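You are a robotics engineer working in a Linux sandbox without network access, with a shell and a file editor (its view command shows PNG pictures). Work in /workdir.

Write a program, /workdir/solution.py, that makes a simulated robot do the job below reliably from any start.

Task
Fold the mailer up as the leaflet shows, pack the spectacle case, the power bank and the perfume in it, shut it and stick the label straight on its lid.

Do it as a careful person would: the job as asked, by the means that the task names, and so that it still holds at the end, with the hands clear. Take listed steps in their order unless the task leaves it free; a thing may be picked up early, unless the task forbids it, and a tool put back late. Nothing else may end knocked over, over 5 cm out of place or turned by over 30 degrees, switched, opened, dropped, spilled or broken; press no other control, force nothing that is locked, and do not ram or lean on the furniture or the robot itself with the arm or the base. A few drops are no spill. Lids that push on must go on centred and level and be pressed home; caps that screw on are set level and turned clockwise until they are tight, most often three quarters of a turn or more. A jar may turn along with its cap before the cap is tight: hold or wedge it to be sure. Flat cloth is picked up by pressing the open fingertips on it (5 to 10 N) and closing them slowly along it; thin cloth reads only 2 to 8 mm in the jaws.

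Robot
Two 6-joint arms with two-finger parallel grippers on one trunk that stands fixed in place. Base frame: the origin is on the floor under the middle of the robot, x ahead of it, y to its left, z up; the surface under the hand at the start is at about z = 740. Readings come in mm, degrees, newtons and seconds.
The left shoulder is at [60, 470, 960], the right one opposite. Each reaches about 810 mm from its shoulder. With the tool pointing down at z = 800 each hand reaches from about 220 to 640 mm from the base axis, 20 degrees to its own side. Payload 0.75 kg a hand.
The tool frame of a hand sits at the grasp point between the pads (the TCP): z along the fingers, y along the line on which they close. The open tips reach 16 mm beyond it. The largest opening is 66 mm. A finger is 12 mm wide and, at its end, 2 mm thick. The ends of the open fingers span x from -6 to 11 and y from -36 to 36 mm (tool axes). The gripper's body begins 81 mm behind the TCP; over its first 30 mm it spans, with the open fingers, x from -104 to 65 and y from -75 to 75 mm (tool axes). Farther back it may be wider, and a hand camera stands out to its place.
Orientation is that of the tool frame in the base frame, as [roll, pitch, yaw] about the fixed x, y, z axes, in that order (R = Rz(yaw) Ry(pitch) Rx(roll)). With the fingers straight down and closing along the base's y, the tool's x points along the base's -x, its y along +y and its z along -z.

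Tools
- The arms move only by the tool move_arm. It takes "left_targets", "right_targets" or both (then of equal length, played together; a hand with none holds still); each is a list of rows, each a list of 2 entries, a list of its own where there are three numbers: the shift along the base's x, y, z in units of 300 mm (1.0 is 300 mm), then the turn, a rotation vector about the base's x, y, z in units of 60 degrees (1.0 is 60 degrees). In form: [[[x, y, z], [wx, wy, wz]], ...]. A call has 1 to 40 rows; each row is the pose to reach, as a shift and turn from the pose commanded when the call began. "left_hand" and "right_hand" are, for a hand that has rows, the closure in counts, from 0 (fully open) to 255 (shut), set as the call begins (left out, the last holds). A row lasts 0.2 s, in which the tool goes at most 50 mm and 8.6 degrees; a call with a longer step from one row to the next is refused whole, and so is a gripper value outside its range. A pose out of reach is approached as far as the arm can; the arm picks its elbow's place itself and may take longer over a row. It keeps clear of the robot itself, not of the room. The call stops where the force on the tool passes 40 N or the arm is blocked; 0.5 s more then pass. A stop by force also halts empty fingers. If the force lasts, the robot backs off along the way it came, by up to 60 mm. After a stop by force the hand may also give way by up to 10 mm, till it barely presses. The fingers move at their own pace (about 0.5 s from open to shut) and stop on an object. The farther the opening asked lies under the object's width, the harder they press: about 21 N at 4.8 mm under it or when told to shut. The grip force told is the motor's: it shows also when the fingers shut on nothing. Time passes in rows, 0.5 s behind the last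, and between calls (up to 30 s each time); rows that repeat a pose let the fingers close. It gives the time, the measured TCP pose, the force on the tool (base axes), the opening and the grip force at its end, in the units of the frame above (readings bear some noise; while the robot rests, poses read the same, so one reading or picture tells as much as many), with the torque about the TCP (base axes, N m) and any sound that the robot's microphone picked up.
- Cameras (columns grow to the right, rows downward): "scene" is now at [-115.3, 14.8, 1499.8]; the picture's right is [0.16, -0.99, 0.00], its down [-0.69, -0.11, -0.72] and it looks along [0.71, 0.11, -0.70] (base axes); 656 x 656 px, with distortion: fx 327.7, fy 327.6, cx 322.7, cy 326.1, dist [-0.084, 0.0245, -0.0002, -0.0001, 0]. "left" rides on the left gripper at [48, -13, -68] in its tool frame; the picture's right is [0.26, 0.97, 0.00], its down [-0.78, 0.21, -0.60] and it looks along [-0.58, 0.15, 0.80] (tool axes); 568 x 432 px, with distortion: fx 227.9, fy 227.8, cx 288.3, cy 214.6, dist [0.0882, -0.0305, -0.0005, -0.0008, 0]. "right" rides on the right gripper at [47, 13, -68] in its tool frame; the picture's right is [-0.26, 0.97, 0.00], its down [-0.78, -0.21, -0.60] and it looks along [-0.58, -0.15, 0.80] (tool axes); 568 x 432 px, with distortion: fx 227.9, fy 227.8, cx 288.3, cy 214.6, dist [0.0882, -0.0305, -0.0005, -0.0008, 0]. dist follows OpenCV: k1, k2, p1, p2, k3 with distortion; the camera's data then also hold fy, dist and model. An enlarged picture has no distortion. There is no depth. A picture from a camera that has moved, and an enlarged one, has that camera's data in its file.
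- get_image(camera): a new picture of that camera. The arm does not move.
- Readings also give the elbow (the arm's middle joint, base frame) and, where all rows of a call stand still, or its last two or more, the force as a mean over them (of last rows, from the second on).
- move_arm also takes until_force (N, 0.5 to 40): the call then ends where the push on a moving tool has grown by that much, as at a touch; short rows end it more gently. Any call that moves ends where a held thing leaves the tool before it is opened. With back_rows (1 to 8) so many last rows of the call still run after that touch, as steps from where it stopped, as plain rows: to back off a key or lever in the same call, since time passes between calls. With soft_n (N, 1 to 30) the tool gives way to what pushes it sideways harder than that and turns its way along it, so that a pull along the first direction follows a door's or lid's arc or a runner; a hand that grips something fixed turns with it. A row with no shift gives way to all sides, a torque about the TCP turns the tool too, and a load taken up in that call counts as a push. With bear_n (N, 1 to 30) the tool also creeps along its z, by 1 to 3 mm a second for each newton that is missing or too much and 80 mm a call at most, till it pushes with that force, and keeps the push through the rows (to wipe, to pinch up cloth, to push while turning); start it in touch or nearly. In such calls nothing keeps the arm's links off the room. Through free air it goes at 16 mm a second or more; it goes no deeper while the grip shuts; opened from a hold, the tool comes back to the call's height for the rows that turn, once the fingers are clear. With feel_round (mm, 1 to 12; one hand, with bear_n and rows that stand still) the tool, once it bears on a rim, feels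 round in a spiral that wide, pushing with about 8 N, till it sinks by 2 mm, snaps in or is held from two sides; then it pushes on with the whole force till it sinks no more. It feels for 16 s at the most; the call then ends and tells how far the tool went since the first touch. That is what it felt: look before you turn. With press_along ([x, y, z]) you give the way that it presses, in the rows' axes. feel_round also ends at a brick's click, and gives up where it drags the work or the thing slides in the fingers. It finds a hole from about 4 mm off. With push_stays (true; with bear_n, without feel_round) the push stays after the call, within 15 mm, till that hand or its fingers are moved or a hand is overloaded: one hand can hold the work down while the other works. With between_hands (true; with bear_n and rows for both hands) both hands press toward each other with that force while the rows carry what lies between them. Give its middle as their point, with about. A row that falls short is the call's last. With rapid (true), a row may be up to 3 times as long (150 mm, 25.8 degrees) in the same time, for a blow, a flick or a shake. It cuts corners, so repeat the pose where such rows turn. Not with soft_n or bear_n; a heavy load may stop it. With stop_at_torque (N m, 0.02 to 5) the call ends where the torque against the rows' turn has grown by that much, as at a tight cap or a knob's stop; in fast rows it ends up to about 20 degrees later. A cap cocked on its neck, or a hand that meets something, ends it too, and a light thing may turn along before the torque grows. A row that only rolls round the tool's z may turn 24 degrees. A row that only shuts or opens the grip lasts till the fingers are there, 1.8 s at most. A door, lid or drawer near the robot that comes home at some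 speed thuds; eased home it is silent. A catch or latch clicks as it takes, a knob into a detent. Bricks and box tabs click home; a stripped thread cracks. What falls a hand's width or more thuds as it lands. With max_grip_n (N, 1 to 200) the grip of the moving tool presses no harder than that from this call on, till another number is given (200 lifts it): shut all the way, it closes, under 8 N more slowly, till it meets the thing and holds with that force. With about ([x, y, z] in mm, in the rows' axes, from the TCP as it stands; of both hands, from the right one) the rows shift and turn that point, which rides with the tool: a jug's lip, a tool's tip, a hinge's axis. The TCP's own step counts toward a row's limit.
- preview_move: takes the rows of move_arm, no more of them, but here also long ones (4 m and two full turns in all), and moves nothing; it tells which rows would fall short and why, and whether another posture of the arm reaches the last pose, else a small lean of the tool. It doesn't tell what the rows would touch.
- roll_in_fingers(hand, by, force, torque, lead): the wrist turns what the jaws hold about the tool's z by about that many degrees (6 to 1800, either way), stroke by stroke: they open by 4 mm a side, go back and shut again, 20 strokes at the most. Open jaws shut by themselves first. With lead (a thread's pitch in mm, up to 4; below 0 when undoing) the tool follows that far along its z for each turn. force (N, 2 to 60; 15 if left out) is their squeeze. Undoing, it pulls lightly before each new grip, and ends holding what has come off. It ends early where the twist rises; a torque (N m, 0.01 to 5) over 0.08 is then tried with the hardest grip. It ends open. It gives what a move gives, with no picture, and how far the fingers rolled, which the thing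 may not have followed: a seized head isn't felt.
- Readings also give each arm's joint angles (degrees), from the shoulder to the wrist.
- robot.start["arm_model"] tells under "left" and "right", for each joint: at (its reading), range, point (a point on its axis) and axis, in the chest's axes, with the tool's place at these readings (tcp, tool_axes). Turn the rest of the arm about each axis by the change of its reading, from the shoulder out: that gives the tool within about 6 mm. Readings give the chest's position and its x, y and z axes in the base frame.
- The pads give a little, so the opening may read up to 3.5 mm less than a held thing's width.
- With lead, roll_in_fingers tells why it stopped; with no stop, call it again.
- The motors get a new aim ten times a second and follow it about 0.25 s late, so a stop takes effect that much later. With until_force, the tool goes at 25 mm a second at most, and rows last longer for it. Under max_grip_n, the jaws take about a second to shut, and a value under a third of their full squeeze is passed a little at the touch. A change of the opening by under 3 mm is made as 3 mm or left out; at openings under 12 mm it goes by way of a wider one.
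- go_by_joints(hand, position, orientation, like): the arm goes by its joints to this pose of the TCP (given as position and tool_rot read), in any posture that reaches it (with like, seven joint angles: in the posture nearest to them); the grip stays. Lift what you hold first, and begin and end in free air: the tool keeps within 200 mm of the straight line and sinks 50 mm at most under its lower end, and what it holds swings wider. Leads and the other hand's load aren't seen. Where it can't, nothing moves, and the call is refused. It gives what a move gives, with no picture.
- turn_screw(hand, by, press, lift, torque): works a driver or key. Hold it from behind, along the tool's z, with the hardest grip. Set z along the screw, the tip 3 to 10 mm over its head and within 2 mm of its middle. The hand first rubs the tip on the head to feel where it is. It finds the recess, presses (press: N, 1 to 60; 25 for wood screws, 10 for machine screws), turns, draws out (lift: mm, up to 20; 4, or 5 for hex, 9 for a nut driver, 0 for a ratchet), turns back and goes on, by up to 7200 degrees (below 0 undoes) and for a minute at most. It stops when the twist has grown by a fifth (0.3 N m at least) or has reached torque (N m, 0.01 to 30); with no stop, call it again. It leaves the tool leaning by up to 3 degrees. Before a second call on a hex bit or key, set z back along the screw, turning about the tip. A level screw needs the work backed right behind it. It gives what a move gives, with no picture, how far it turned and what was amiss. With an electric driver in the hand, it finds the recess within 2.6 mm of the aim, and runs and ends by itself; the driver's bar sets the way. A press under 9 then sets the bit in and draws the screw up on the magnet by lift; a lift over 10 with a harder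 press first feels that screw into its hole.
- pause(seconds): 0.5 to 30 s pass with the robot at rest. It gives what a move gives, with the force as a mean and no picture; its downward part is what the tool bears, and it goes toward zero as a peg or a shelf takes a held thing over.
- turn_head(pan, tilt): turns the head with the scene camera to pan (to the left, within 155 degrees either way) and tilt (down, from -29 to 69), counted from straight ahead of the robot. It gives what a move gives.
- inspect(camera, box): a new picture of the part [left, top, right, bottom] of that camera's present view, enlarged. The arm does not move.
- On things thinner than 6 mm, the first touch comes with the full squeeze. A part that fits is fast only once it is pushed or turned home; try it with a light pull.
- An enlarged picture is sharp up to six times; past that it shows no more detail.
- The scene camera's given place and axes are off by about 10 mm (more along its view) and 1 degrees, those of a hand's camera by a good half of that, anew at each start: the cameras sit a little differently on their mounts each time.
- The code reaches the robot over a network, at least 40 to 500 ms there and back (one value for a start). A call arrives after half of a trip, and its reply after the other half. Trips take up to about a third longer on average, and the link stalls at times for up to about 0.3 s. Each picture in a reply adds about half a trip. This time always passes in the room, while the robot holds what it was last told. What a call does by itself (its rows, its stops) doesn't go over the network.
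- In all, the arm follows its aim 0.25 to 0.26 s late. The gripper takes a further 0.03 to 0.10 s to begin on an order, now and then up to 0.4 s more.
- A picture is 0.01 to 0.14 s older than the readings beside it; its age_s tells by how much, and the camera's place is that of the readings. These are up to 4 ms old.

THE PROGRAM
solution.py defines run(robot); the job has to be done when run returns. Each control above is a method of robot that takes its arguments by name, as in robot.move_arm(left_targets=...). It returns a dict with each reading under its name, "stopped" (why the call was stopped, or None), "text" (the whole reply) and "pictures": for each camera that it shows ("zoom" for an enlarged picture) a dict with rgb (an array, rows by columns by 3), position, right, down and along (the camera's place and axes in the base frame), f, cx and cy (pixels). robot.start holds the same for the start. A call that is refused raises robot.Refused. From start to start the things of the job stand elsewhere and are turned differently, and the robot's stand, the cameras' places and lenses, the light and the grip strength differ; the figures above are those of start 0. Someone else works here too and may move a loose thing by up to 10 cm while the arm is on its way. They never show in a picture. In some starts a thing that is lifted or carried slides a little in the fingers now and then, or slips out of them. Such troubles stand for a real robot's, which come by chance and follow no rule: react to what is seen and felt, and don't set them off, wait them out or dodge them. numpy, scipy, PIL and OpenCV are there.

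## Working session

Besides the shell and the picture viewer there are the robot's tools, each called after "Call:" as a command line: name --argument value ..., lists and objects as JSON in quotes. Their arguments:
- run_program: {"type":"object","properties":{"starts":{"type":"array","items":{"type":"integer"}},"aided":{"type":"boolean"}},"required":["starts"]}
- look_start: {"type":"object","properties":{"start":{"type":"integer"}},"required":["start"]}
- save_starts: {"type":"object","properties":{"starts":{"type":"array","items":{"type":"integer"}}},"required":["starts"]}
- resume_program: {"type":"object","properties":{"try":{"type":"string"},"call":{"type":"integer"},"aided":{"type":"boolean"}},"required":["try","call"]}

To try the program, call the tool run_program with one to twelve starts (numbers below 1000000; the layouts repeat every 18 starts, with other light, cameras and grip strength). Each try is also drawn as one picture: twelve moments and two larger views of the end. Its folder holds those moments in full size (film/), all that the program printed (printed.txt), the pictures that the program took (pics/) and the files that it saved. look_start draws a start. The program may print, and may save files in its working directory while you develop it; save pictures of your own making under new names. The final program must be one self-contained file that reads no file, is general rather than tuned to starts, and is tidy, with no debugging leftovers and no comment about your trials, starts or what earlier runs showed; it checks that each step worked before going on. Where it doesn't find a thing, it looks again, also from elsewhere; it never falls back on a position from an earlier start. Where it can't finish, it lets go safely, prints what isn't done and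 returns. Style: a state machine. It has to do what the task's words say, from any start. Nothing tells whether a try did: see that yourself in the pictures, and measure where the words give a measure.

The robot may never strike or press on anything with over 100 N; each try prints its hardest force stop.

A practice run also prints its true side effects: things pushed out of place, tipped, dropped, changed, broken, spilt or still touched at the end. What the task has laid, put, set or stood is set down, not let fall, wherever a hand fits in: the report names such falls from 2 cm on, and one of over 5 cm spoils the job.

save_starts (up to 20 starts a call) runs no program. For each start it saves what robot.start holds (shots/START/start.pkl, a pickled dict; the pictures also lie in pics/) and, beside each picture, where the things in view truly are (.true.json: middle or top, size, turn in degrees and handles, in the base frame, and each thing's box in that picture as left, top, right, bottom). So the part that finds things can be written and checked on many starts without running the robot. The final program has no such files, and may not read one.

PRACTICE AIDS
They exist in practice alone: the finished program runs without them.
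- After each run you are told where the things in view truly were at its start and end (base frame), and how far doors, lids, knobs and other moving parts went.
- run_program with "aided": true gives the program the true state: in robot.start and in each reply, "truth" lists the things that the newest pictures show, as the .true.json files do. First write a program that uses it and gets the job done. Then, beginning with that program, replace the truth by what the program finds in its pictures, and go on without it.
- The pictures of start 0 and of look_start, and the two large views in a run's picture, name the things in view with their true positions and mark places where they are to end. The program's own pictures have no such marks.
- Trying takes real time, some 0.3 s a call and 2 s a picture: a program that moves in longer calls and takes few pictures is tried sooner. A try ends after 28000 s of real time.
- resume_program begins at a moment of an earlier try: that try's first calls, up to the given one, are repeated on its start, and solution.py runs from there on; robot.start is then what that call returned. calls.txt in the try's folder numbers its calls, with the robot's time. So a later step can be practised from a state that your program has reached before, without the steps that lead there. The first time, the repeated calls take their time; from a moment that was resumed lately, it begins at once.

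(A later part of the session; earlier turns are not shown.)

```bash
cd /workdir/dev; ls; wc -l core.py see.py model.py hand.py job0.py fold.py goods.py pack.py shut.py label.py dbg.py dev_st.py; cat b.sh
```

```text
b.sh
cal.pkl
core.py
d1.py
d2.py
d3.py
dbg.py
dev_st.py
dry.py
e1.py
e10.py
e11.py
e12.py
e13.py
e14.py
e15.py
e16.py
e17.py
e18.py
e19.py
e2.py
e20.py
e21.py
e22.py
e23.py
e24.py
e25.py
e26.py
e27.py
e28.py
e29.py
e3.py
e30.py
e31.py
e32.py
e33.py
e4.py
e5.py
e6.py
e7.py
e8.py
e9.py
f.sh
fold.py
fold_v1.py
goods.py
hand.py
job0.py
label.py
lib.py
lib0.py
mk.sh
model.py
more.txt
o.sh
opt.py
pack.py
s.sh
see.py
shut.py
shut_v1.py
shut_v2.py
t1.py
t10.py
t11.py
t12.py
t13.py
t14.py
t15.py
t16.py
t17.py
t18.py
t19.py
t2.py
t20.py
t21.py
t22.py
t23.py
t24.py
t25.py
t26.py
t27.py
t28.py
t29.py
t3.py
t4.py
t5.py
t6.py
t7.py
t8.py
t9.py
v.py
vis0.py
  377 core.py
  235 see.py
   31 model.py
   54 hand.py
   70 job0.py
  344 fold.py
   90 goods.py
   92 pack.py
   99 shut.py
  202 label.py
   71 dbg.py
   21 dev_st.py
 1686 total
#!/bin/bash
# b.sh exp.py [RUN name startN]
e=$1; shift
CK="$*" /workdir/dev/mk.sh core.py see.py model.py hand.py job0.py fold.py $(cat /workdir/dev/more.txt 2>/dev/null) dbg.py dev_st.py $e
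```

```bash
cd /workdir/dev; cat core.py
```

```text
"""Folds the mailer, packs it, shuts it and labels it."""
import re
from collections import namedtuple
from itertools import product, takewhile

import cv2
import numpy as np
from scipy.ndimage import map_coordinates
from scipy.optimize import least_squares
from scipy.spatial.transform import Rotation

HANDS = ("left", "right")
SIDE = {"left": 1, "right": -1}
OTHER = {"left": "right", "right": "left"}
TABLE = 740.0
UP = np.array([0.0, 0.0, 1.0])
DOWN = np.diag([-1.0, 1.0, -1.0])
OPEN, SHUT = 66.0, 0.0


class Trouble(Exception):
    """A step did not work."""


class Halt(Trouble):
    """A move was stopped or fell short."""


# ---------------------------------------------------------------- geometry

def vec(*values):
    return np.array(values, float)


def unit(v):
    v = np.asarray(v, float)
    return v / np.linalg.norm(v)


def rot(v):
    """Rotation matrix of a rotation vector in degrees."""
    return cv2.Rodrigues(np.radians(np.asarray(v, float)))[0]


def rotvec(R):
    return np.degrees(Rotation.from_matrix(R).as_rotvec())


def Rx(a):
    c, s = np.cos(np.radians(a)), np.sin(np.radians(a))
    return np.array([[1, 0, 0], [0, c, -s], [0, s, c]])


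def Ry(a):
    c, s = np.cos(np.radians(a)), np.sin(np.radians(a))
    return np.array([[c, 0, s], [0, 1, 0], [-s, 0, c]])


def Rz(a):
    c, s = np.cos(np.radians(a)), np.sin(np.radians(a))
    return np.array([[c, -s, 0], [s, c, 0], [0, 0, 1]])


def wrap(a, period=360.0):
    return (a + period / 2) % period - period / 2


def leaning(heading, lean, roll=0.0):
    """Tool axes with the fingers leaning from straight down toward a heading; at roll 0 the jaws are level."""
    return Rz(heading) @ Ry(-lean) @ DOWN @ Rz(roll)


def axes(along, closing):
    """Tool axes from the way that the fingers point and the way of the tool's y."""
    z = unit(along)
    y = unit(closing - z * (closing @ z))
    return np.column_stack([np.cross(y, z), y, z])


# ---------------------------------------------------------------- arms

UPPER_ARM, FOREARM, HAND_LENGTH = vec(59.55, 0, 300), 300.0, 199.75
JOINT_RANGE = np.array([[-175, 175], [-104, 70], [2, 178], [-175, 175], [-105, 126], [-175, 175]], float)
JOINT_LAG = vec(0.1, 0.7, 0.4, 0.2, 0.2, 0.22)       # degrees by which a moving joint trails its command
JOINT_GIVE = vec(0.8, 0.215, 0.27, 0.5, 0.27, 1.0)   # degrees by which it gives for each N m
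TIP = vec(0, 0, 16)
Row = namedtuple("Row", "aim q way push command")


def shoulder(hand):
    return vec(60, 470 * SIDE[hand], 960)


def links(hand, q):
    """Elbow, wrist, TCP and tool axes of the ideal arm."""
    s = -SIDE[hand]
    upper = Rz(s * q[0]) @ Ry(q[1])
    fore = upper @ Ry(q[2])
    tool = fore @ Rz(s * q[3]) @ Ry(q[4]) @ Rz(s * q[5])
    elbow = shoulder(hand) + upper @ UPPER_ARM
    wrist = elbow + fore[:, 2] * FOREARM
    return elbow, wrist, wrist + tool[:, 2] * HAND_LENGTH, tool


def solve_joints(hand, p, R, like=None):
    """Joint angles of the ideal arm for a TCP pose, or None where it is too far."""
    s = -SIDE[hand]
    w = p - R[:, 2] * HAND_LENGTH - shoulder(hand)
    out, far, upper = np.hypot(w[0], w[1]), np.linalg.norm(w), np.linalg.norm(UPPER_ARM)
    if not 60 < far < upper + FOREARM:
        return None
    lift = np.arctan2(out, w[2]) - np.arccos((upper ** 2 + far ** 2 - FOREARM ** 2) / (2 * upper * far))
    fore = np.degrees(np.arctan2(out - upper * np.sin(lift), w[2] - upper * np.cos(lift)))
    turn = np.degrees(np.arctan2(w[1], w[0]))
    pitch = np.degrees(lift - np.arctan2(UPPER_ARM[0], UPPER_ARM[2]))
    M = (Rz(turn) @ Ry(fore)).T @ R
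    a, b, c = np.degrees([np.arctan2(M[1, 2], M[0, 2]), np.arccos(np.clip(M[2, 2], -1, 1)),
                          np.arctan2(M[2, 1], -M[2, 0])])
    both = [wrap(vec(s * turn, pitch, fore - pitch, s * (a + flip), b * (1 - flip / 90), s * (c + flip)))
            for flip in (0, 180)]
    return both[0] if like is None else min(both, key=lambda q: np.abs(q - like).sum())


def joint_loads(hand, q, push):
    """Torques (N m) about the joints from the arm's weight, and those that make the fingertips exert a force."""
    elbow, wrist, p, R = links(hand, q)
    s, root = -SIDE[hand], shoulder(hand)
    base = Rz(s * q[0])
    axis = np.array([s * UP, base[:, 1], base[:, 1], s * unit(wrist - elbow),
                     (base @ Ry(q[1] + q[2]) @ Rz(s * q[3]))[:, 1], s * R[:, 2]])
    origin = np.array([root, root, elbow, wrist, wrist, wrist])
    masses = ((0.8, root + 0.7 * (elbow - root), 2), (0.75, elbow + 0.55 * (wrist - elbow), 3),
              (0.75, wrist + R @ vec(-8, 0, 95), 6))
    weight = sum(-9.81e-3 * kg * np.cross(axis, at - origin)[:, 2] * (np.arange(6) < joints) for kg, at, joints in masses)
    return weight, np.cross(axis, p + R @ TIP - origin) @ push / 1000


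class Arm:
    """One arm's readings, its commanded pose and the errors that lie between its readings and the truth."""

    def __init__(self, hand):
        self.hand = hand
        self.errors = np.zeros(17)      # joint zeros (6), shoulder shift (3) and tilt (2), camera shift (3) and turn (3)
        self.way = np.zeros(6)          # the way that each joint went last, -1 to 1
        self.sag = vec(0, 0.17, 0.17, 0.7, 0.6, 0)      # degrees by which a joint sinks for each N m of weight
        self.trim = np.zeros(3)
        self.push = np.zeros(3)         # the force that the fingertips are told to exert
        self.opening = OPEN
        self.read = self.q = self.force = self.gap = self.commanded = self.aim = self.aim_q = None

    def take(self, reply):
        R = Rotation.from_euler("xyz", reply[self.hand + "_tool_rot"], degrees=True).as_matrix()
        self.read = np.array(reply[self.hand + "_position"], float), R
        told = np.delete(np.array(reply[self.hand + "_joint angles"], float), 2)
        exact = solve_joints(self.hand, *self.read, like=told)
        self.q = exact if exact is not None and np.abs(exact - told).max() < 0.4 else told
        self.force = np.array(reply[self.hand + "_force"], float)
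        self.gap = reply[self.hand + "_finger_gap"]

    def pose(self, q=None, errors=None):
        """The true TCP pose at these readings."""
        e = self.errors if errors is None else errors
        p, R = links(self.hand, (self.q if q is None else q) + e[:6])[2:]
        tilt, root = rot([e[9], e[10], 0]), shoulder(self.hand)
        return root + e[6:9] + tilt @ (p - root), tilt @ R

    def point(self, offset=TIP):
        p, R = self.pose()
        return p + R @ offset

    def readings_for(self, p, R, like=None):
        """The joint readings at which the TCP truly has this pose, or None."""
        e, root = self.errors, shoulder(self.hand)
        tilt = rot([e[9], e[10], 0])
        q = solve_joints(self.hand, root + tilt.T @ (p - e[6:9] - root), tilt.T @ R, like)
        return None if q is None else q - e[:6]

    def command_for(self, q, way, push):
        """The pose to command so that the joints come to these readings."""
        weight, load = joint_loads(self.hand, q, push)
        return links(self.hand, q + way * JOINT_LAG - weight * self.sag + load * JOINT_GIVE)[2:]

    def row(self):
        return Row(self.aim, self.aim_q, self.way, self.push, self.commanded)

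    def row_after(self, last, aim, push):
        q = self.readings_for(aim[0] + self.trim, aim[1], last.q)
        if q is None or np.abs(q - last.q).max() > 60 or (np.abs(q - JOINT_RANGE.mean(1)) > np.ptp(JOINT_RANGE, axis=1) / 2 - 2).any():
            raise Trouble(f"the {self.hand} hand does not reach")
        strain = joint_loads(self.hand, q, push - last.push)[1] * JOINT_GIVE
        way = np.clip(last.way + (q - last.q + strain) / 0.25, -1, 1)
        return Row(aim, q, way, push, self.command_for(q, way, push))

    def start_over(self):
        """Aims at where the tool is, as the robot does after a stop."""
        self.commanded, self.aim, self.aim_q = self.read, self.pose(), self.q
        self.way, self.trim, self.push = np.zeros(6), np.zeros(3), np.zeros(3)

    def learn_sag(self):
        """After a move through free air, learns from where the shoulder and the elbow came to rest."""
        weight = joint_loads(self.hand, self.q, np.zeros(3))[0]
        for joint in (1, 2):
            if abs(self.way[joint]) == 1 and weight[joint] > 2:
                self.sag[joint] += 0.3 * np.clip((self.q - self.aim_q)[joint] / weight[joint], -0.2, 0.2)

    def room(self, p, R):
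        """How many degrees the joints keep from their ends and from a straight wrist or elbow."""
        q = self.readings_for(p, R)
        if q is None:
            return -99.0
        return min((q - JOINT_RANGE[:, 0]).min(), (JOINT_RANGE[:, 1] - q).min(), q[4] - 8, q[2] - 18, 168 - q[2])


def span(a, b, step, turn):
    """How many steps of these sizes lie between two poses."""
    return max(np.linalg.norm(b[0] - a[0]) / step, np.linalg.norm(rotvec(b[1] @ a[1].T)) / turn)


def between(a, b, t, pivot=np.zeros(3)):
    """A pose between two, with a point of the tool on a straight line."""
    return pose_at((a[0] + a[1] @ pivot) * (1 - t) + (b[0] + b[1] @ pivot) * t, rot(rotvec(b[1] @ a[1].T) * t) @ a[1], pivot)


def pose_at(point, R, offset=TIP):
    """The TCP pose that puts a point of the tool at a place."""
    return np.asarray(point, float) - R @ offset, R


class Rig:
    """The robot, moved in true poses."""

    def __init__(self, robot):
        self.robot = robot
        self.arms = {hand: Arm(hand) for hand in HANDS}
        self.scene_error = np.zeros(6)
        self.scene = None
        self.clicks = 0
        self.reply = self.take(robot.start)

    def take(self, reply):
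        for arm in self.arms.values():
            arm.take(reply)
        self.clicks += sum(line.count("click") for line in reply["text"].splitlines() if line.startswith("heard"))
        self.reply = reply
        return reply

    def jump(self, hand, pose):
        """Goes to a pose through free air by the joints, after which the commanded pose is known."""
        arm = self.arms[hand]
        q = arm.readings_for(*pose)
        p, R = arm.command_for(q, np.zeros(6), np.zeros(3))
        angles = Rotation.from_matrix(R).as_euler("xyz", degrees=True)
        self.take(self.robot.go_by_joints(hand=hand, position=p.tolist(), orientation=angles.tolist(),
                                          like=np.insert(q, 2, 0).tolist()))
        arm.commanded, arm.aim, arm.aim_q = (p, R), pose, q
        arm.trim, arm.push, arm.way = np.zeros(3), np.zeros(3), np.zeros(6)

    @staticmethod
    def cut(last, row):
        """A row as so many that none is too long for the robot."""
        parts = int(max(span(last[hand].command, row[hand].command, 48, 8.3) for hand in row)) + 1
        return [{hand: row[hand]._replace(command=between(last[hand].command, row[hand].command, n / parts)) for hand in row}
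                for n in range(1, parts + 1)]

    def rows_for(self, paths, pushes, step, turn, pivot):
        """Cuts the paths into rows; a row gives for each hand the aim, its readings, way and push, and the command."""
        rows = [{hand: self.arms[hand].row() for hand in paths}]
        for k in range(max(len(path) for path in paths.values())):
            start = rows[-1]
            goals = {hand: path[min(k, len(path) - 1)] for hand, path in paths.items()}
            push = {hand: pushes[hand][min(k, len(pushes[hand]) - 1)] for hand in paths}
            count = int(np.ceil(max(max(span(start[hand].aim, goal, step, turn), 1,
                                        np.linalg.norm(push[hand] - start[hand].push) / 3)
                                    for hand, goal in goals.items())))
            for t in np.arange(1, count + 1) / count:
                last = rows[-1]
                rows += self.cut(last, {hand: self.arms[hand].row_after(last[hand], between(start[hand].aim, goal, t, pivot),
                                                                        start[hand].push * (1 - t) + push[hand] * t)
                                        for hand, goal in goals.items()})
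        return rows[1:]

    def move(self, paths, step=40.0, turn=7.0, rest=0, grip=None, push=None, pivot=TIP, **options):
        """Moves hands along lists of true poses; push gives the force that a hand is to exert, or one for each pose."""
        pushes = {hand: np.atleast_2d((push or {}).get(hand, np.zeros(3))) for hand in paths}
        rows = self.rows_for(paths, pushes, step, turn, pivot)
        for hand, gap in (grip or {}).items():
            self.arms[hand].opening = gap
        self.play(rows + rows[-1:] * rest, **options)

    def play(self, rows, carrying=False, **options):
        """Sends rows to the robot. Card that springs out of the fingers ends a call; unless a thing is being carried,
        the rows then go on."""
        while rows:
            count = sum(1 for _ in takewhile(lambda row: all(span(self.arms[hand].commanded, row[hand].command, 1e4, 160) < 1
                                                             for hand in row), rows[:40]))
            call, done, rows = dict(options), rows[:count], rows[count:]
            for hand in done[0]:
                p0, R0 = self.arms[hand].commanded
                call[hand + "_targets"] = [[((p - p0) / 300).tolist(), (rotvec(R @ R0.T) / 60).tolist()]
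                                           for p, R in (row[hand].command for row in done)]
                call[hand + "_hand"] = round(255 * (1 - self.arms[hand].opening / OPEN))
            reply = self.take(self.robot.move_arm(**call))
            for hand, row in done[-1].items():
                arm = self.arms[hand]
                arm.aim, arm.aim_q, arm.way, arm.push, arm.commanded = row
            stop = reply["stopped"] or ("a hand fell short of its way" if "out of reach" in reply["text"] else None)
            if stop and "left the tool" in stop and not carrying:
                rows = self.resumed(done[min(count, int(re.search(r"\d+", stop)[0])) - 1:] + rows)
            elif stop:
                for arm in self.arms.values():
                    arm.start_over()
                raise Halt(stop)

    def resumed(self, rows):
        """The rows that lead both hands from where a stop left them back to these rows."""
        rows = [{hand: row.get(hand, arm.row()) for hand, arm in self.arms.items()} for row in rows]
        for arm in self.arms.values():
            arm.commanded = arm.read
        return self.cut({hand: arm.row() for hand, arm in self.arms.items()}, rows[0]) + rows

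    def by_joints(self, hand, pose):
        """Poses on the way to a pose on which all joints turn evenly."""
        arm = self.arms[hand]
        q = arm.readings_for(*pose)
        if q is None:
            raise Trouble(f"the {hand} hand does not reach")
        count = int(np.abs(q - arm.aim_q).max() / 12) + 1
        return [arm.pose(arm.aim_q + (q - arm.aim_q) * t) for t in np.arange(1, count + 1) / count]

    def go(self, hand, *poses, **options):
        for name in ("grip", "push"):
            if name in options:
                options[name] = {hand: options[name]}
        self.move({hand: list(poses)}, **options)

    def shift(self, hand, by, **options):
        p, R = self.arms[hand].aim
        self.go(hand, (p + by, R), **options)

    def grip(self, hand, opening, rest=2, **options):
        self.go(hand, self.arms[hand].aim, grip=opening, rest=rest, **options)

    def miss(self, hand, offset=TIP):
        """By how much a point of the tool falls short of its aim."""
        arm = self.arms[hand]
        return arm.aim[0] + arm.aim[1] @ offset - arm.point(offset)

    def settle(self, hand, offset=TIP, within=0.8, tries=3):
        """Trims the command in free air till the point is at its aim."""
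        arm = self.arms[hand]
        for _ in range(tries):
            miss = self.miss(hand, offset)
            if np.linalg.norm(miss) < within:
                break
            arm.trim = np.clip(arm.trim + 0.6 * miss, -6, 6)
            self.go(hand, arm.aim, rest=1)

    def look(self, camera, at=None, half=None):
        """A picture of a camera; with a point and a half width, an enlarged one of what lies round that point."""
        if at is None:
            view = View(self.robot.get_image(camera=camera)["pictures"][camera])
        else:
            middle = self.scene.project(at)
            size = half * self.scene.focal[0] / ((at - self.scene.pose[0]) @ self.scene.pose[1][:, 2])
            box = np.clip(np.r_[middle - size, middle + size], 0, self.scene.rgb.shape[0]).astype(int)
            view = View(self.robot.inspect(camera=camera, box=box.tolist())["pictures"]["zoom"])
        if camera == "scene":
            view.pose = moved(view.told, self.scene_error)
            if at is None:
                self.scene = view
        else:
            arm = self.arms[camera]
            p, R = arm.read
            view.hand, view.q, view.gap = camera, arm.q, arm.gap
            view.mount = R.T @ (view.told[0] - p), R.T @ view.told[1]
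            view.pose = hand_camera(arm, view.q, view.mount)
        return view
```

```bash
cd /workdir/dev; cat see.py model.py
```

```text
# ---------------------------------------------------------------- pictures

class View:
    """A picture with the place of its camera as told and as believed."""

    def __init__(self, picture):
        self.rgb = picture["rgb"]
        self.focal = vec(picture["f"], picture.get("fy", picture["f"]))
        self.centre = vec(picture["cx"], picture["cy"])
        self.dist = np.array(picture.get("dist", np.zeros(5)), float)
        self.told = np.array(picture["position"], float), np.column_stack([picture[k] for k in ("right", "down", "along")])
        self.pose, self.hand = self.told, None
        smooth = cv2.GaussianBlur(self.rgb.astype(np.float32), (0, 0), 0.8)
        self.smooth, self.light = smooth, smooth.mean(-1)
        self.brown = (smooth[..., 0] - smooth[..., 2]) / (smooth[..., 0] + smooth[..., 2] + 40)

    def project(self, points, pose=None):
        """The pixels of points; those far off the camera's axis come out far off the picture."""
        p, R = pose or self.pose
        local = (np.asarray(points, float) - p) @ R
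        depth = np.maximum(local[..., 2], 0.05 * np.linalg.norm(local, axis=-1))
        x, y = local[..., 0] / depth, local[..., 1] / depth
        r2, d = np.minimum(x * x + y * y, 3.2), self.dist
        k = 1 + d[0] * r2 + d[1] * r2 * r2
        bent = np.stack([x * k + 2 * d[2] * x * y + d[3] * (r2 + 2 * x * x),
                         y * k + d[2] * (r2 + 2 * y * y) + 2 * d[3] * x * y], -1)
        return self.centre + self.focal * bent

    def on_level(self, pixels, z):
        """Where the rays of pixels meet a height."""
        K = np.array([[self.focal[0], 0, self.centre[0]], [0, self.focal[1], self.centre[1]], [0, 0, 1]])
        flat = cv2.undistortPoints(np.asarray(pixels, float).reshape(-1, 1, 2), K, self.dist)[:, 0]
        rays = np.column_stack([flat, np.ones(len(flat))]) @ self.pose[1].T
        return self.pose[0] + rays * ((z - self.pose[0][2]) / rays[:, 2:])

    def sample(self, image, points):
        """The values of an image at the pixels of points, NaN outside it."""
        u = self.project(points)
        if image.ndim == 3:
            return np.stack([read(image[..., k], u) for k in range(3)], -1)
        return read(image, u)


def read(image, pixels):
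    return map_coordinates(image, [pixels[..., 1], pixels[..., 0]], output=np.float32, order=1, cval=np.nan)


def moved(pose, by):
    """A pose shifted and turned along the base's axes."""
    return pose[0] + by[:3], rot(by[3:]) @ pose[1]


def level_grid(low, high, z, step):
    """Points on a level: rows go along x, columns along y."""
    x, y = np.meshgrid(np.arange(low[0], high[0], step), np.arange(low[1], high[1], step), indexing="ij")
    return np.stack([x, y, np.full(x.shape, float(z))], -1)


def as_edges(points, along, outward):
    """Edges as three sets of points: on the edges, a little along them and a little outside."""
    return np.array([points, np.add(points, 0.5 * np.array(along)), np.add(points, 0.5 * np.array(outward))])


def across(pixels):
    """The way outward across edges, from the pixels of their three sets of points."""
    n = (pixels[1] - pixels[0])[:, ::-1] * [-1, 1]
    n /= np.linalg.norm(n, axis=1, keepdims=True) + 1e-9
    return n * np.sign(((pixels[2] - pixels[0]) * n).sum(1, keepdims=True) + 1e-12)


def steps_across(image, u, n, reach, usable=None):
    """Seeks, across each edge, the steepest drop of an image. Gives its pixels and its height."""
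    steps = np.arange(-reach - 6, reach + 6.01, 0.5)
    line = u[:, None] + n[:, None] * steps[None, :, None]
    values = read(image, line)
    drop = np.nan_to_num(values[:, 10:-14] - values[:, 14:-10])
    if usable is not None:
        usable = read(usable.astype(np.float32), line) > 0.5
        drop *= usable[:, 24:] & usable[:, :-24]
    steps, rows = steps[12:-12], np.arange(len(u))
    k = np.argmax(drop * (1 - 0.3 * np.abs(steps) / reach), 1)
    before, best, after = (drop[rows, np.clip(k + i, 0, len(steps) - 1)] for i in (-1, 0, 1))
    fine = steps[k] + 0.25 * np.clip((before - after) / (before + after - 2 * best - 1e-9), -1, 1)
    return u + n * fine[:, None], best


def card_steps(view, u, n, reach):
    """Seeks the steps from brown card to a pale ground. Gives their pixels and which were found."""
    found, height = steps_across(view.brown, u, n, reach, view.light > 48)
    return found, height > 0.035


def fit_outline(view, pixels_for, spread, reaches, seek=card_steps):
    """Finds the values at which edges lie on those of a picture; pixels_for turns values into the edges' pixels.

    Gives the values, their information matrix and which edge points agree."""
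    values = np.zeros(len(spread))
    for reach in reaches:
        pixels = pixels_for(values)
        n = across(pixels)
        found, ok = seek(view, pixels[0], n, reach)

        def misses(v):
            return np.r_[((pixels_for(v)[0] - found) * n).sum(1) * ok, 0.5 * v / spread]

        fit = least_squares(misses, values, loss="soft_l1" if reach > 10 else "cauchy", f_scale=max(0.5, reach / 6),
                            max_nfev=12)
        values = fit.x
    return values, fit.jac.T @ fit.jac / 0.25, ok & (np.abs(fit.fun[:-len(spread)]) < 0.4 * reaches[-1])


def fit_place(view, place, edges, reaches, seek=card_steps, spread=vec(20, 20, 8)):
    """Shifts and turns a place till edges that go with it lie on those of a picture. Gives it and the share that agrees."""
    by, _, agree = fit_outline(view, lambda v: view.project(place.changed(v).at(edges)), spread, reaches, seek)
    return place.changed(by), agree.mean()


# ---------------------------------------------------------------- the flat blank

CARD = 2.8
BLANK = [[(-121.5, 12), (-121.5, 94), (-119.6, 96), (-118, 124), (-104, 148), (-66.5, 148), (-62.3, 144)],
         [(-60.3, 150), (-60.3, 160)], [(-56, 162), (-53, 226), (-44, 226)], [(-18, 226), (18, 226)],
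         [(44, 226), (53, 226), (56, 162)], [(62.3, 144), (66.5, 148), (104, 148), (118, 124), (119.6, 98)],
         [(128, 99), (130.5, 104), (137, 112.7), (147, 122.4), (161, 132), (174.5, 140), (211.5, 140), (231, 87.5)],
         [(240, 82), (274, 82), (281, 80.5), (288, 76), (293, 69), (295, 61), (295, 0)]]
SLOTS = [line for x in (-43.5, 18.5) for line in ([(x, 88.3), (x + 25, 88.3)], [(x + 25, 93), (x, 93)])]


def edges_of(lines, z, step=6.0):
    """Points along lines and their mirror images, with the way along and the way out (to the left of a line)."""
    points, along, outward = [], [], []
    for line in lines:
        for a, b in zip(np.array(line, float), np.array(line[1:], float)):
            count, d = max(1, int(np.linalg.norm(b - a) / step)), unit(b - a)
            for t in (np.arange(count) + 0.5) / count:
                for s in (1, -1):
                    points.append([*((a + t * (b - a)) * [1, s]), z])
                    along.append([d[0], s * d[1], 0])
                    outward.append([-d[1], s * d[0], 0])
    return as_edges(points, along, outward)


class Place:
    """Where a thing stands on the table: its origin and its turn."""

    def __init__(self, x, y, angle, z=TABLE):
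        self.origin, self.angle, self.R = vec(x, y, z), angle, Rz(angle)

    def at(self, *local):
        return self.origin + self.way(*local)

    def way(self, *local):
        return np.asarray(local if len(local) == 3 else local[0], float) @ self.R.T

    def local(self, points):
        return (points - self.origin) @ self.R

    def changed(self, by):
        """This place shifted along x and y, turned and, with a fourth value, raised."""
        return Place(self.origin[0] + by[0], self.origin[1] + by[1], self.angle + by[2], self.origin[2] + sum(by[3:]))

    def camera_seeing(self, other, pose):
        """The camera pose from which this place looks as the other does from the given pose."""
        return self.at(other.local(pose[0])), self.R @ other.R.T @ pose[1]


def find_blank(view):
    """The rough place of the flat blank in a wide picture and how well its shape agrees (up to 1)."""
    step, half = 6.0, 52
    grid = level_grid((-150, -700), (1050, 800), TABLE, step)
    brown, light = view.sample(view.brown, grid), view.sample(view.light, grid)
    seen = np.nan_to_num(light) > 80
    pale = np.percentile(brown[seen], 25)
    card = np.where(seen, np.where((brown > pale + 0.09) & (brown < pale + 0.3), 1, -1), 0).astype(np.float32)
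    side = np.array([point for line in BLANK for point in line])
    shape = np.vstack([side, side[::-1] * [1, -1]])
    best = 0.0, None
    for angle in range(-180, 180, 3):
        mask = np.zeros((2 * half + 1,) * 2, np.uint8)
        cv2.fillPoly(mask, [np.round((shape @ Rz(angle)[:2, :2].T)[:, ::-1] / step + half).astype(np.int32)], 1)
        pattern = 2.0 * mask - cv2.dilate(mask, np.ones((9, 9), np.uint8))
        score = cv2.matchTemplate(card, pattern.astype(np.float32), cv2.TM_CCORR) / np.abs(pattern).sum()
        row, column = np.unravel_index(np.argmax(score), score.shape)
        if score[row, column] > best[0]:
            best = score[row, column], Place(*grid[row + half, column + half, :2], angle)
    return best[1], best[0]


# ---------------------------------------------------------------- calibration

FLAT_EDGES = edges_of(BLANK + SLOTS, CARD)
ARM_SPREAD = vec(3, 3, 3, 3, 3, 3, 6, 6, 6, 0.6, 0.6, 6, 6, 6, 0.6, 0.6, 0.6)
POSE_SPREAD = vec(15, 15, 15, 4, 4, 4)
POSE_FLOOR = vec(0.6, 0.6, 0.6, 0.15, 0.15, 0.15)


def hand_camera(arm, q, mount, errors=None):
    """The true pose of a hand's camera, from the joint readings and its told place on the tool."""
    e = arm.errors if errors is None else errors
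    p, R = arm.pose(q, e)
    return p + R @ (mount[0] + e[11:14]), R @ rot(e[14:17]) @ mount[1]


class Sighting:
    """The pose of a hand's camera as measured against the flat blank."""

    def __init__(self, view, blank, reaches):
        edges = blank.at(FLAT_EDGES)
        by, information, agree = fit_outline(view, lambda v: view.project(edges, moved(view.pose, v)), POSE_SPREAD, reaches)
        self.view, self.blank, self.pose, self.count = view, blank, moved(view.pose, by), agree.sum()
        self.weights = np.linalg.cholesky(np.linalg.inv(np.linalg.inv(information) + np.diag(POSE_FLOOR ** 2))).T

    def miss(self, arm, errors, blank):
        p, R = self.blank.camera_seeing(blank, hand_camera(arm, self.view.q, self.view.mount, errors))
        return self.weights @ np.r_[p - self.pose[0], np.degrees(cv2.Rodrigues(R @ self.pose[1].T)[0][:, 0])]


def adjust_arms(arms, sightings, blank, rough):
    """Sets the arms' errors so that all sightings agree. Gives the blank's place and each sighting's miss."""
    def parts(v):
        return {"left": v[:17], "right": v[17:34]}, rough.changed(v[34:])

    def misses(v):
        errors, place = parts(v)
        return np.concatenate([s.miss(arms[s.view.hand], errors[s.view.hand], place) for s in sightings]
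                              + [v / np.r_[ARM_SPREAD, ARM_SPREAD, 15, 15, 2]])

    start = np.r_[arms["left"].errors, arms["right"].errors, (blank.origin - rough.origin)[:2], blank.angle - rough.angle]
    fit = least_squares(misses, start, loss="soft_l1", f_scale=2.0, max_nfev=10)
    errors, place = parts(fit.x)
    for hand in HANDS:
        arms[hand].errors = errors[hand]
    return place, np.sqrt((fit.fun[:-37].reshape(-1, 6) ** 2).mean(1))


# ---------------------------------------------------------------- the mailer's panels

# Each panel of the left half: its parent, the flat way from its crease outward, the crease's distance that way, and its
# flat outline. Panels whose outline begins on the middle line span both halves.
PANELS = {
    "base": (None, (0, 0), 0, [(-59, 0), (-59, 98), (59, 98), (59, 0)]),
    "front": ("base", (-1, 0), 59, [(-121.5, 0), (-121.5, 95), (-59, 95), (-59, 0)]),
    "back": ("base", (1, 0), 59, [(59, 0), (59, 95), (122, 95), (122, 0)]),
    "lid": ("back", (1, 0), 122, [(122, 0), (122, 86.5), (238.5, 86.5), (238.5, 0)]),
    "tuck": ("lid", (1, 0), 238.5, [(238.5, 0), (238.5, 82), (274, 82), (288, 76), (295, 61), (295, 0)]),
    "front ear": ("front", (0, 1), 95, [(-119.6, 95), (-118, 124), (-104, 148), (-66.5, 148), (-62.3, 144), (-62.3, 95)]),
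    "back ear": ("back", (0, 1), 95, [(62.3, 95), (62.3, 144), (66.5, 148), (104, 148), (118, 124), (119.6, 95)]),
    "outer": ("base", (0, 1), 98, [(-60.3, 98), (-60.3, 161), (60.3, 161), (60.3, 98)]),
    "top": ("outer", (0, 1), 161, [(-56, 161), (-56, 168), (56, 168), (56, 161)]),
    "inner": ("top", (0, 1), 168, [(-56, 168), (-53, 226), (53, 226), (56, 168)]),
    "wing": ("lid", (0, 1), 86.5, [(126, 86.5), (128, 99), (137, 112.7), (161, 132), (174.5, 140), (211.5, 140), (231, 87.5)]),
}
MIRROR = {"left": vec(1, 1, 1), "right": vec(1, -1, 1)}


def folded(panel, angles, points):
    """Where flat points (x, y, z) of a panel of the left half lie with the creases at these angles."""
    points = np.asarray(points, float)
    while panel != "base":
        parent, (x, y), distance, _ = PANELS[panel]
        crease = vec(x * distance, y * distance, CARD / 2)
        points = crease + (points - crease) @ rot(vec(y, -x, 0) * angles.get(panel, 0.0)).T
        panel = parent
    return points
```

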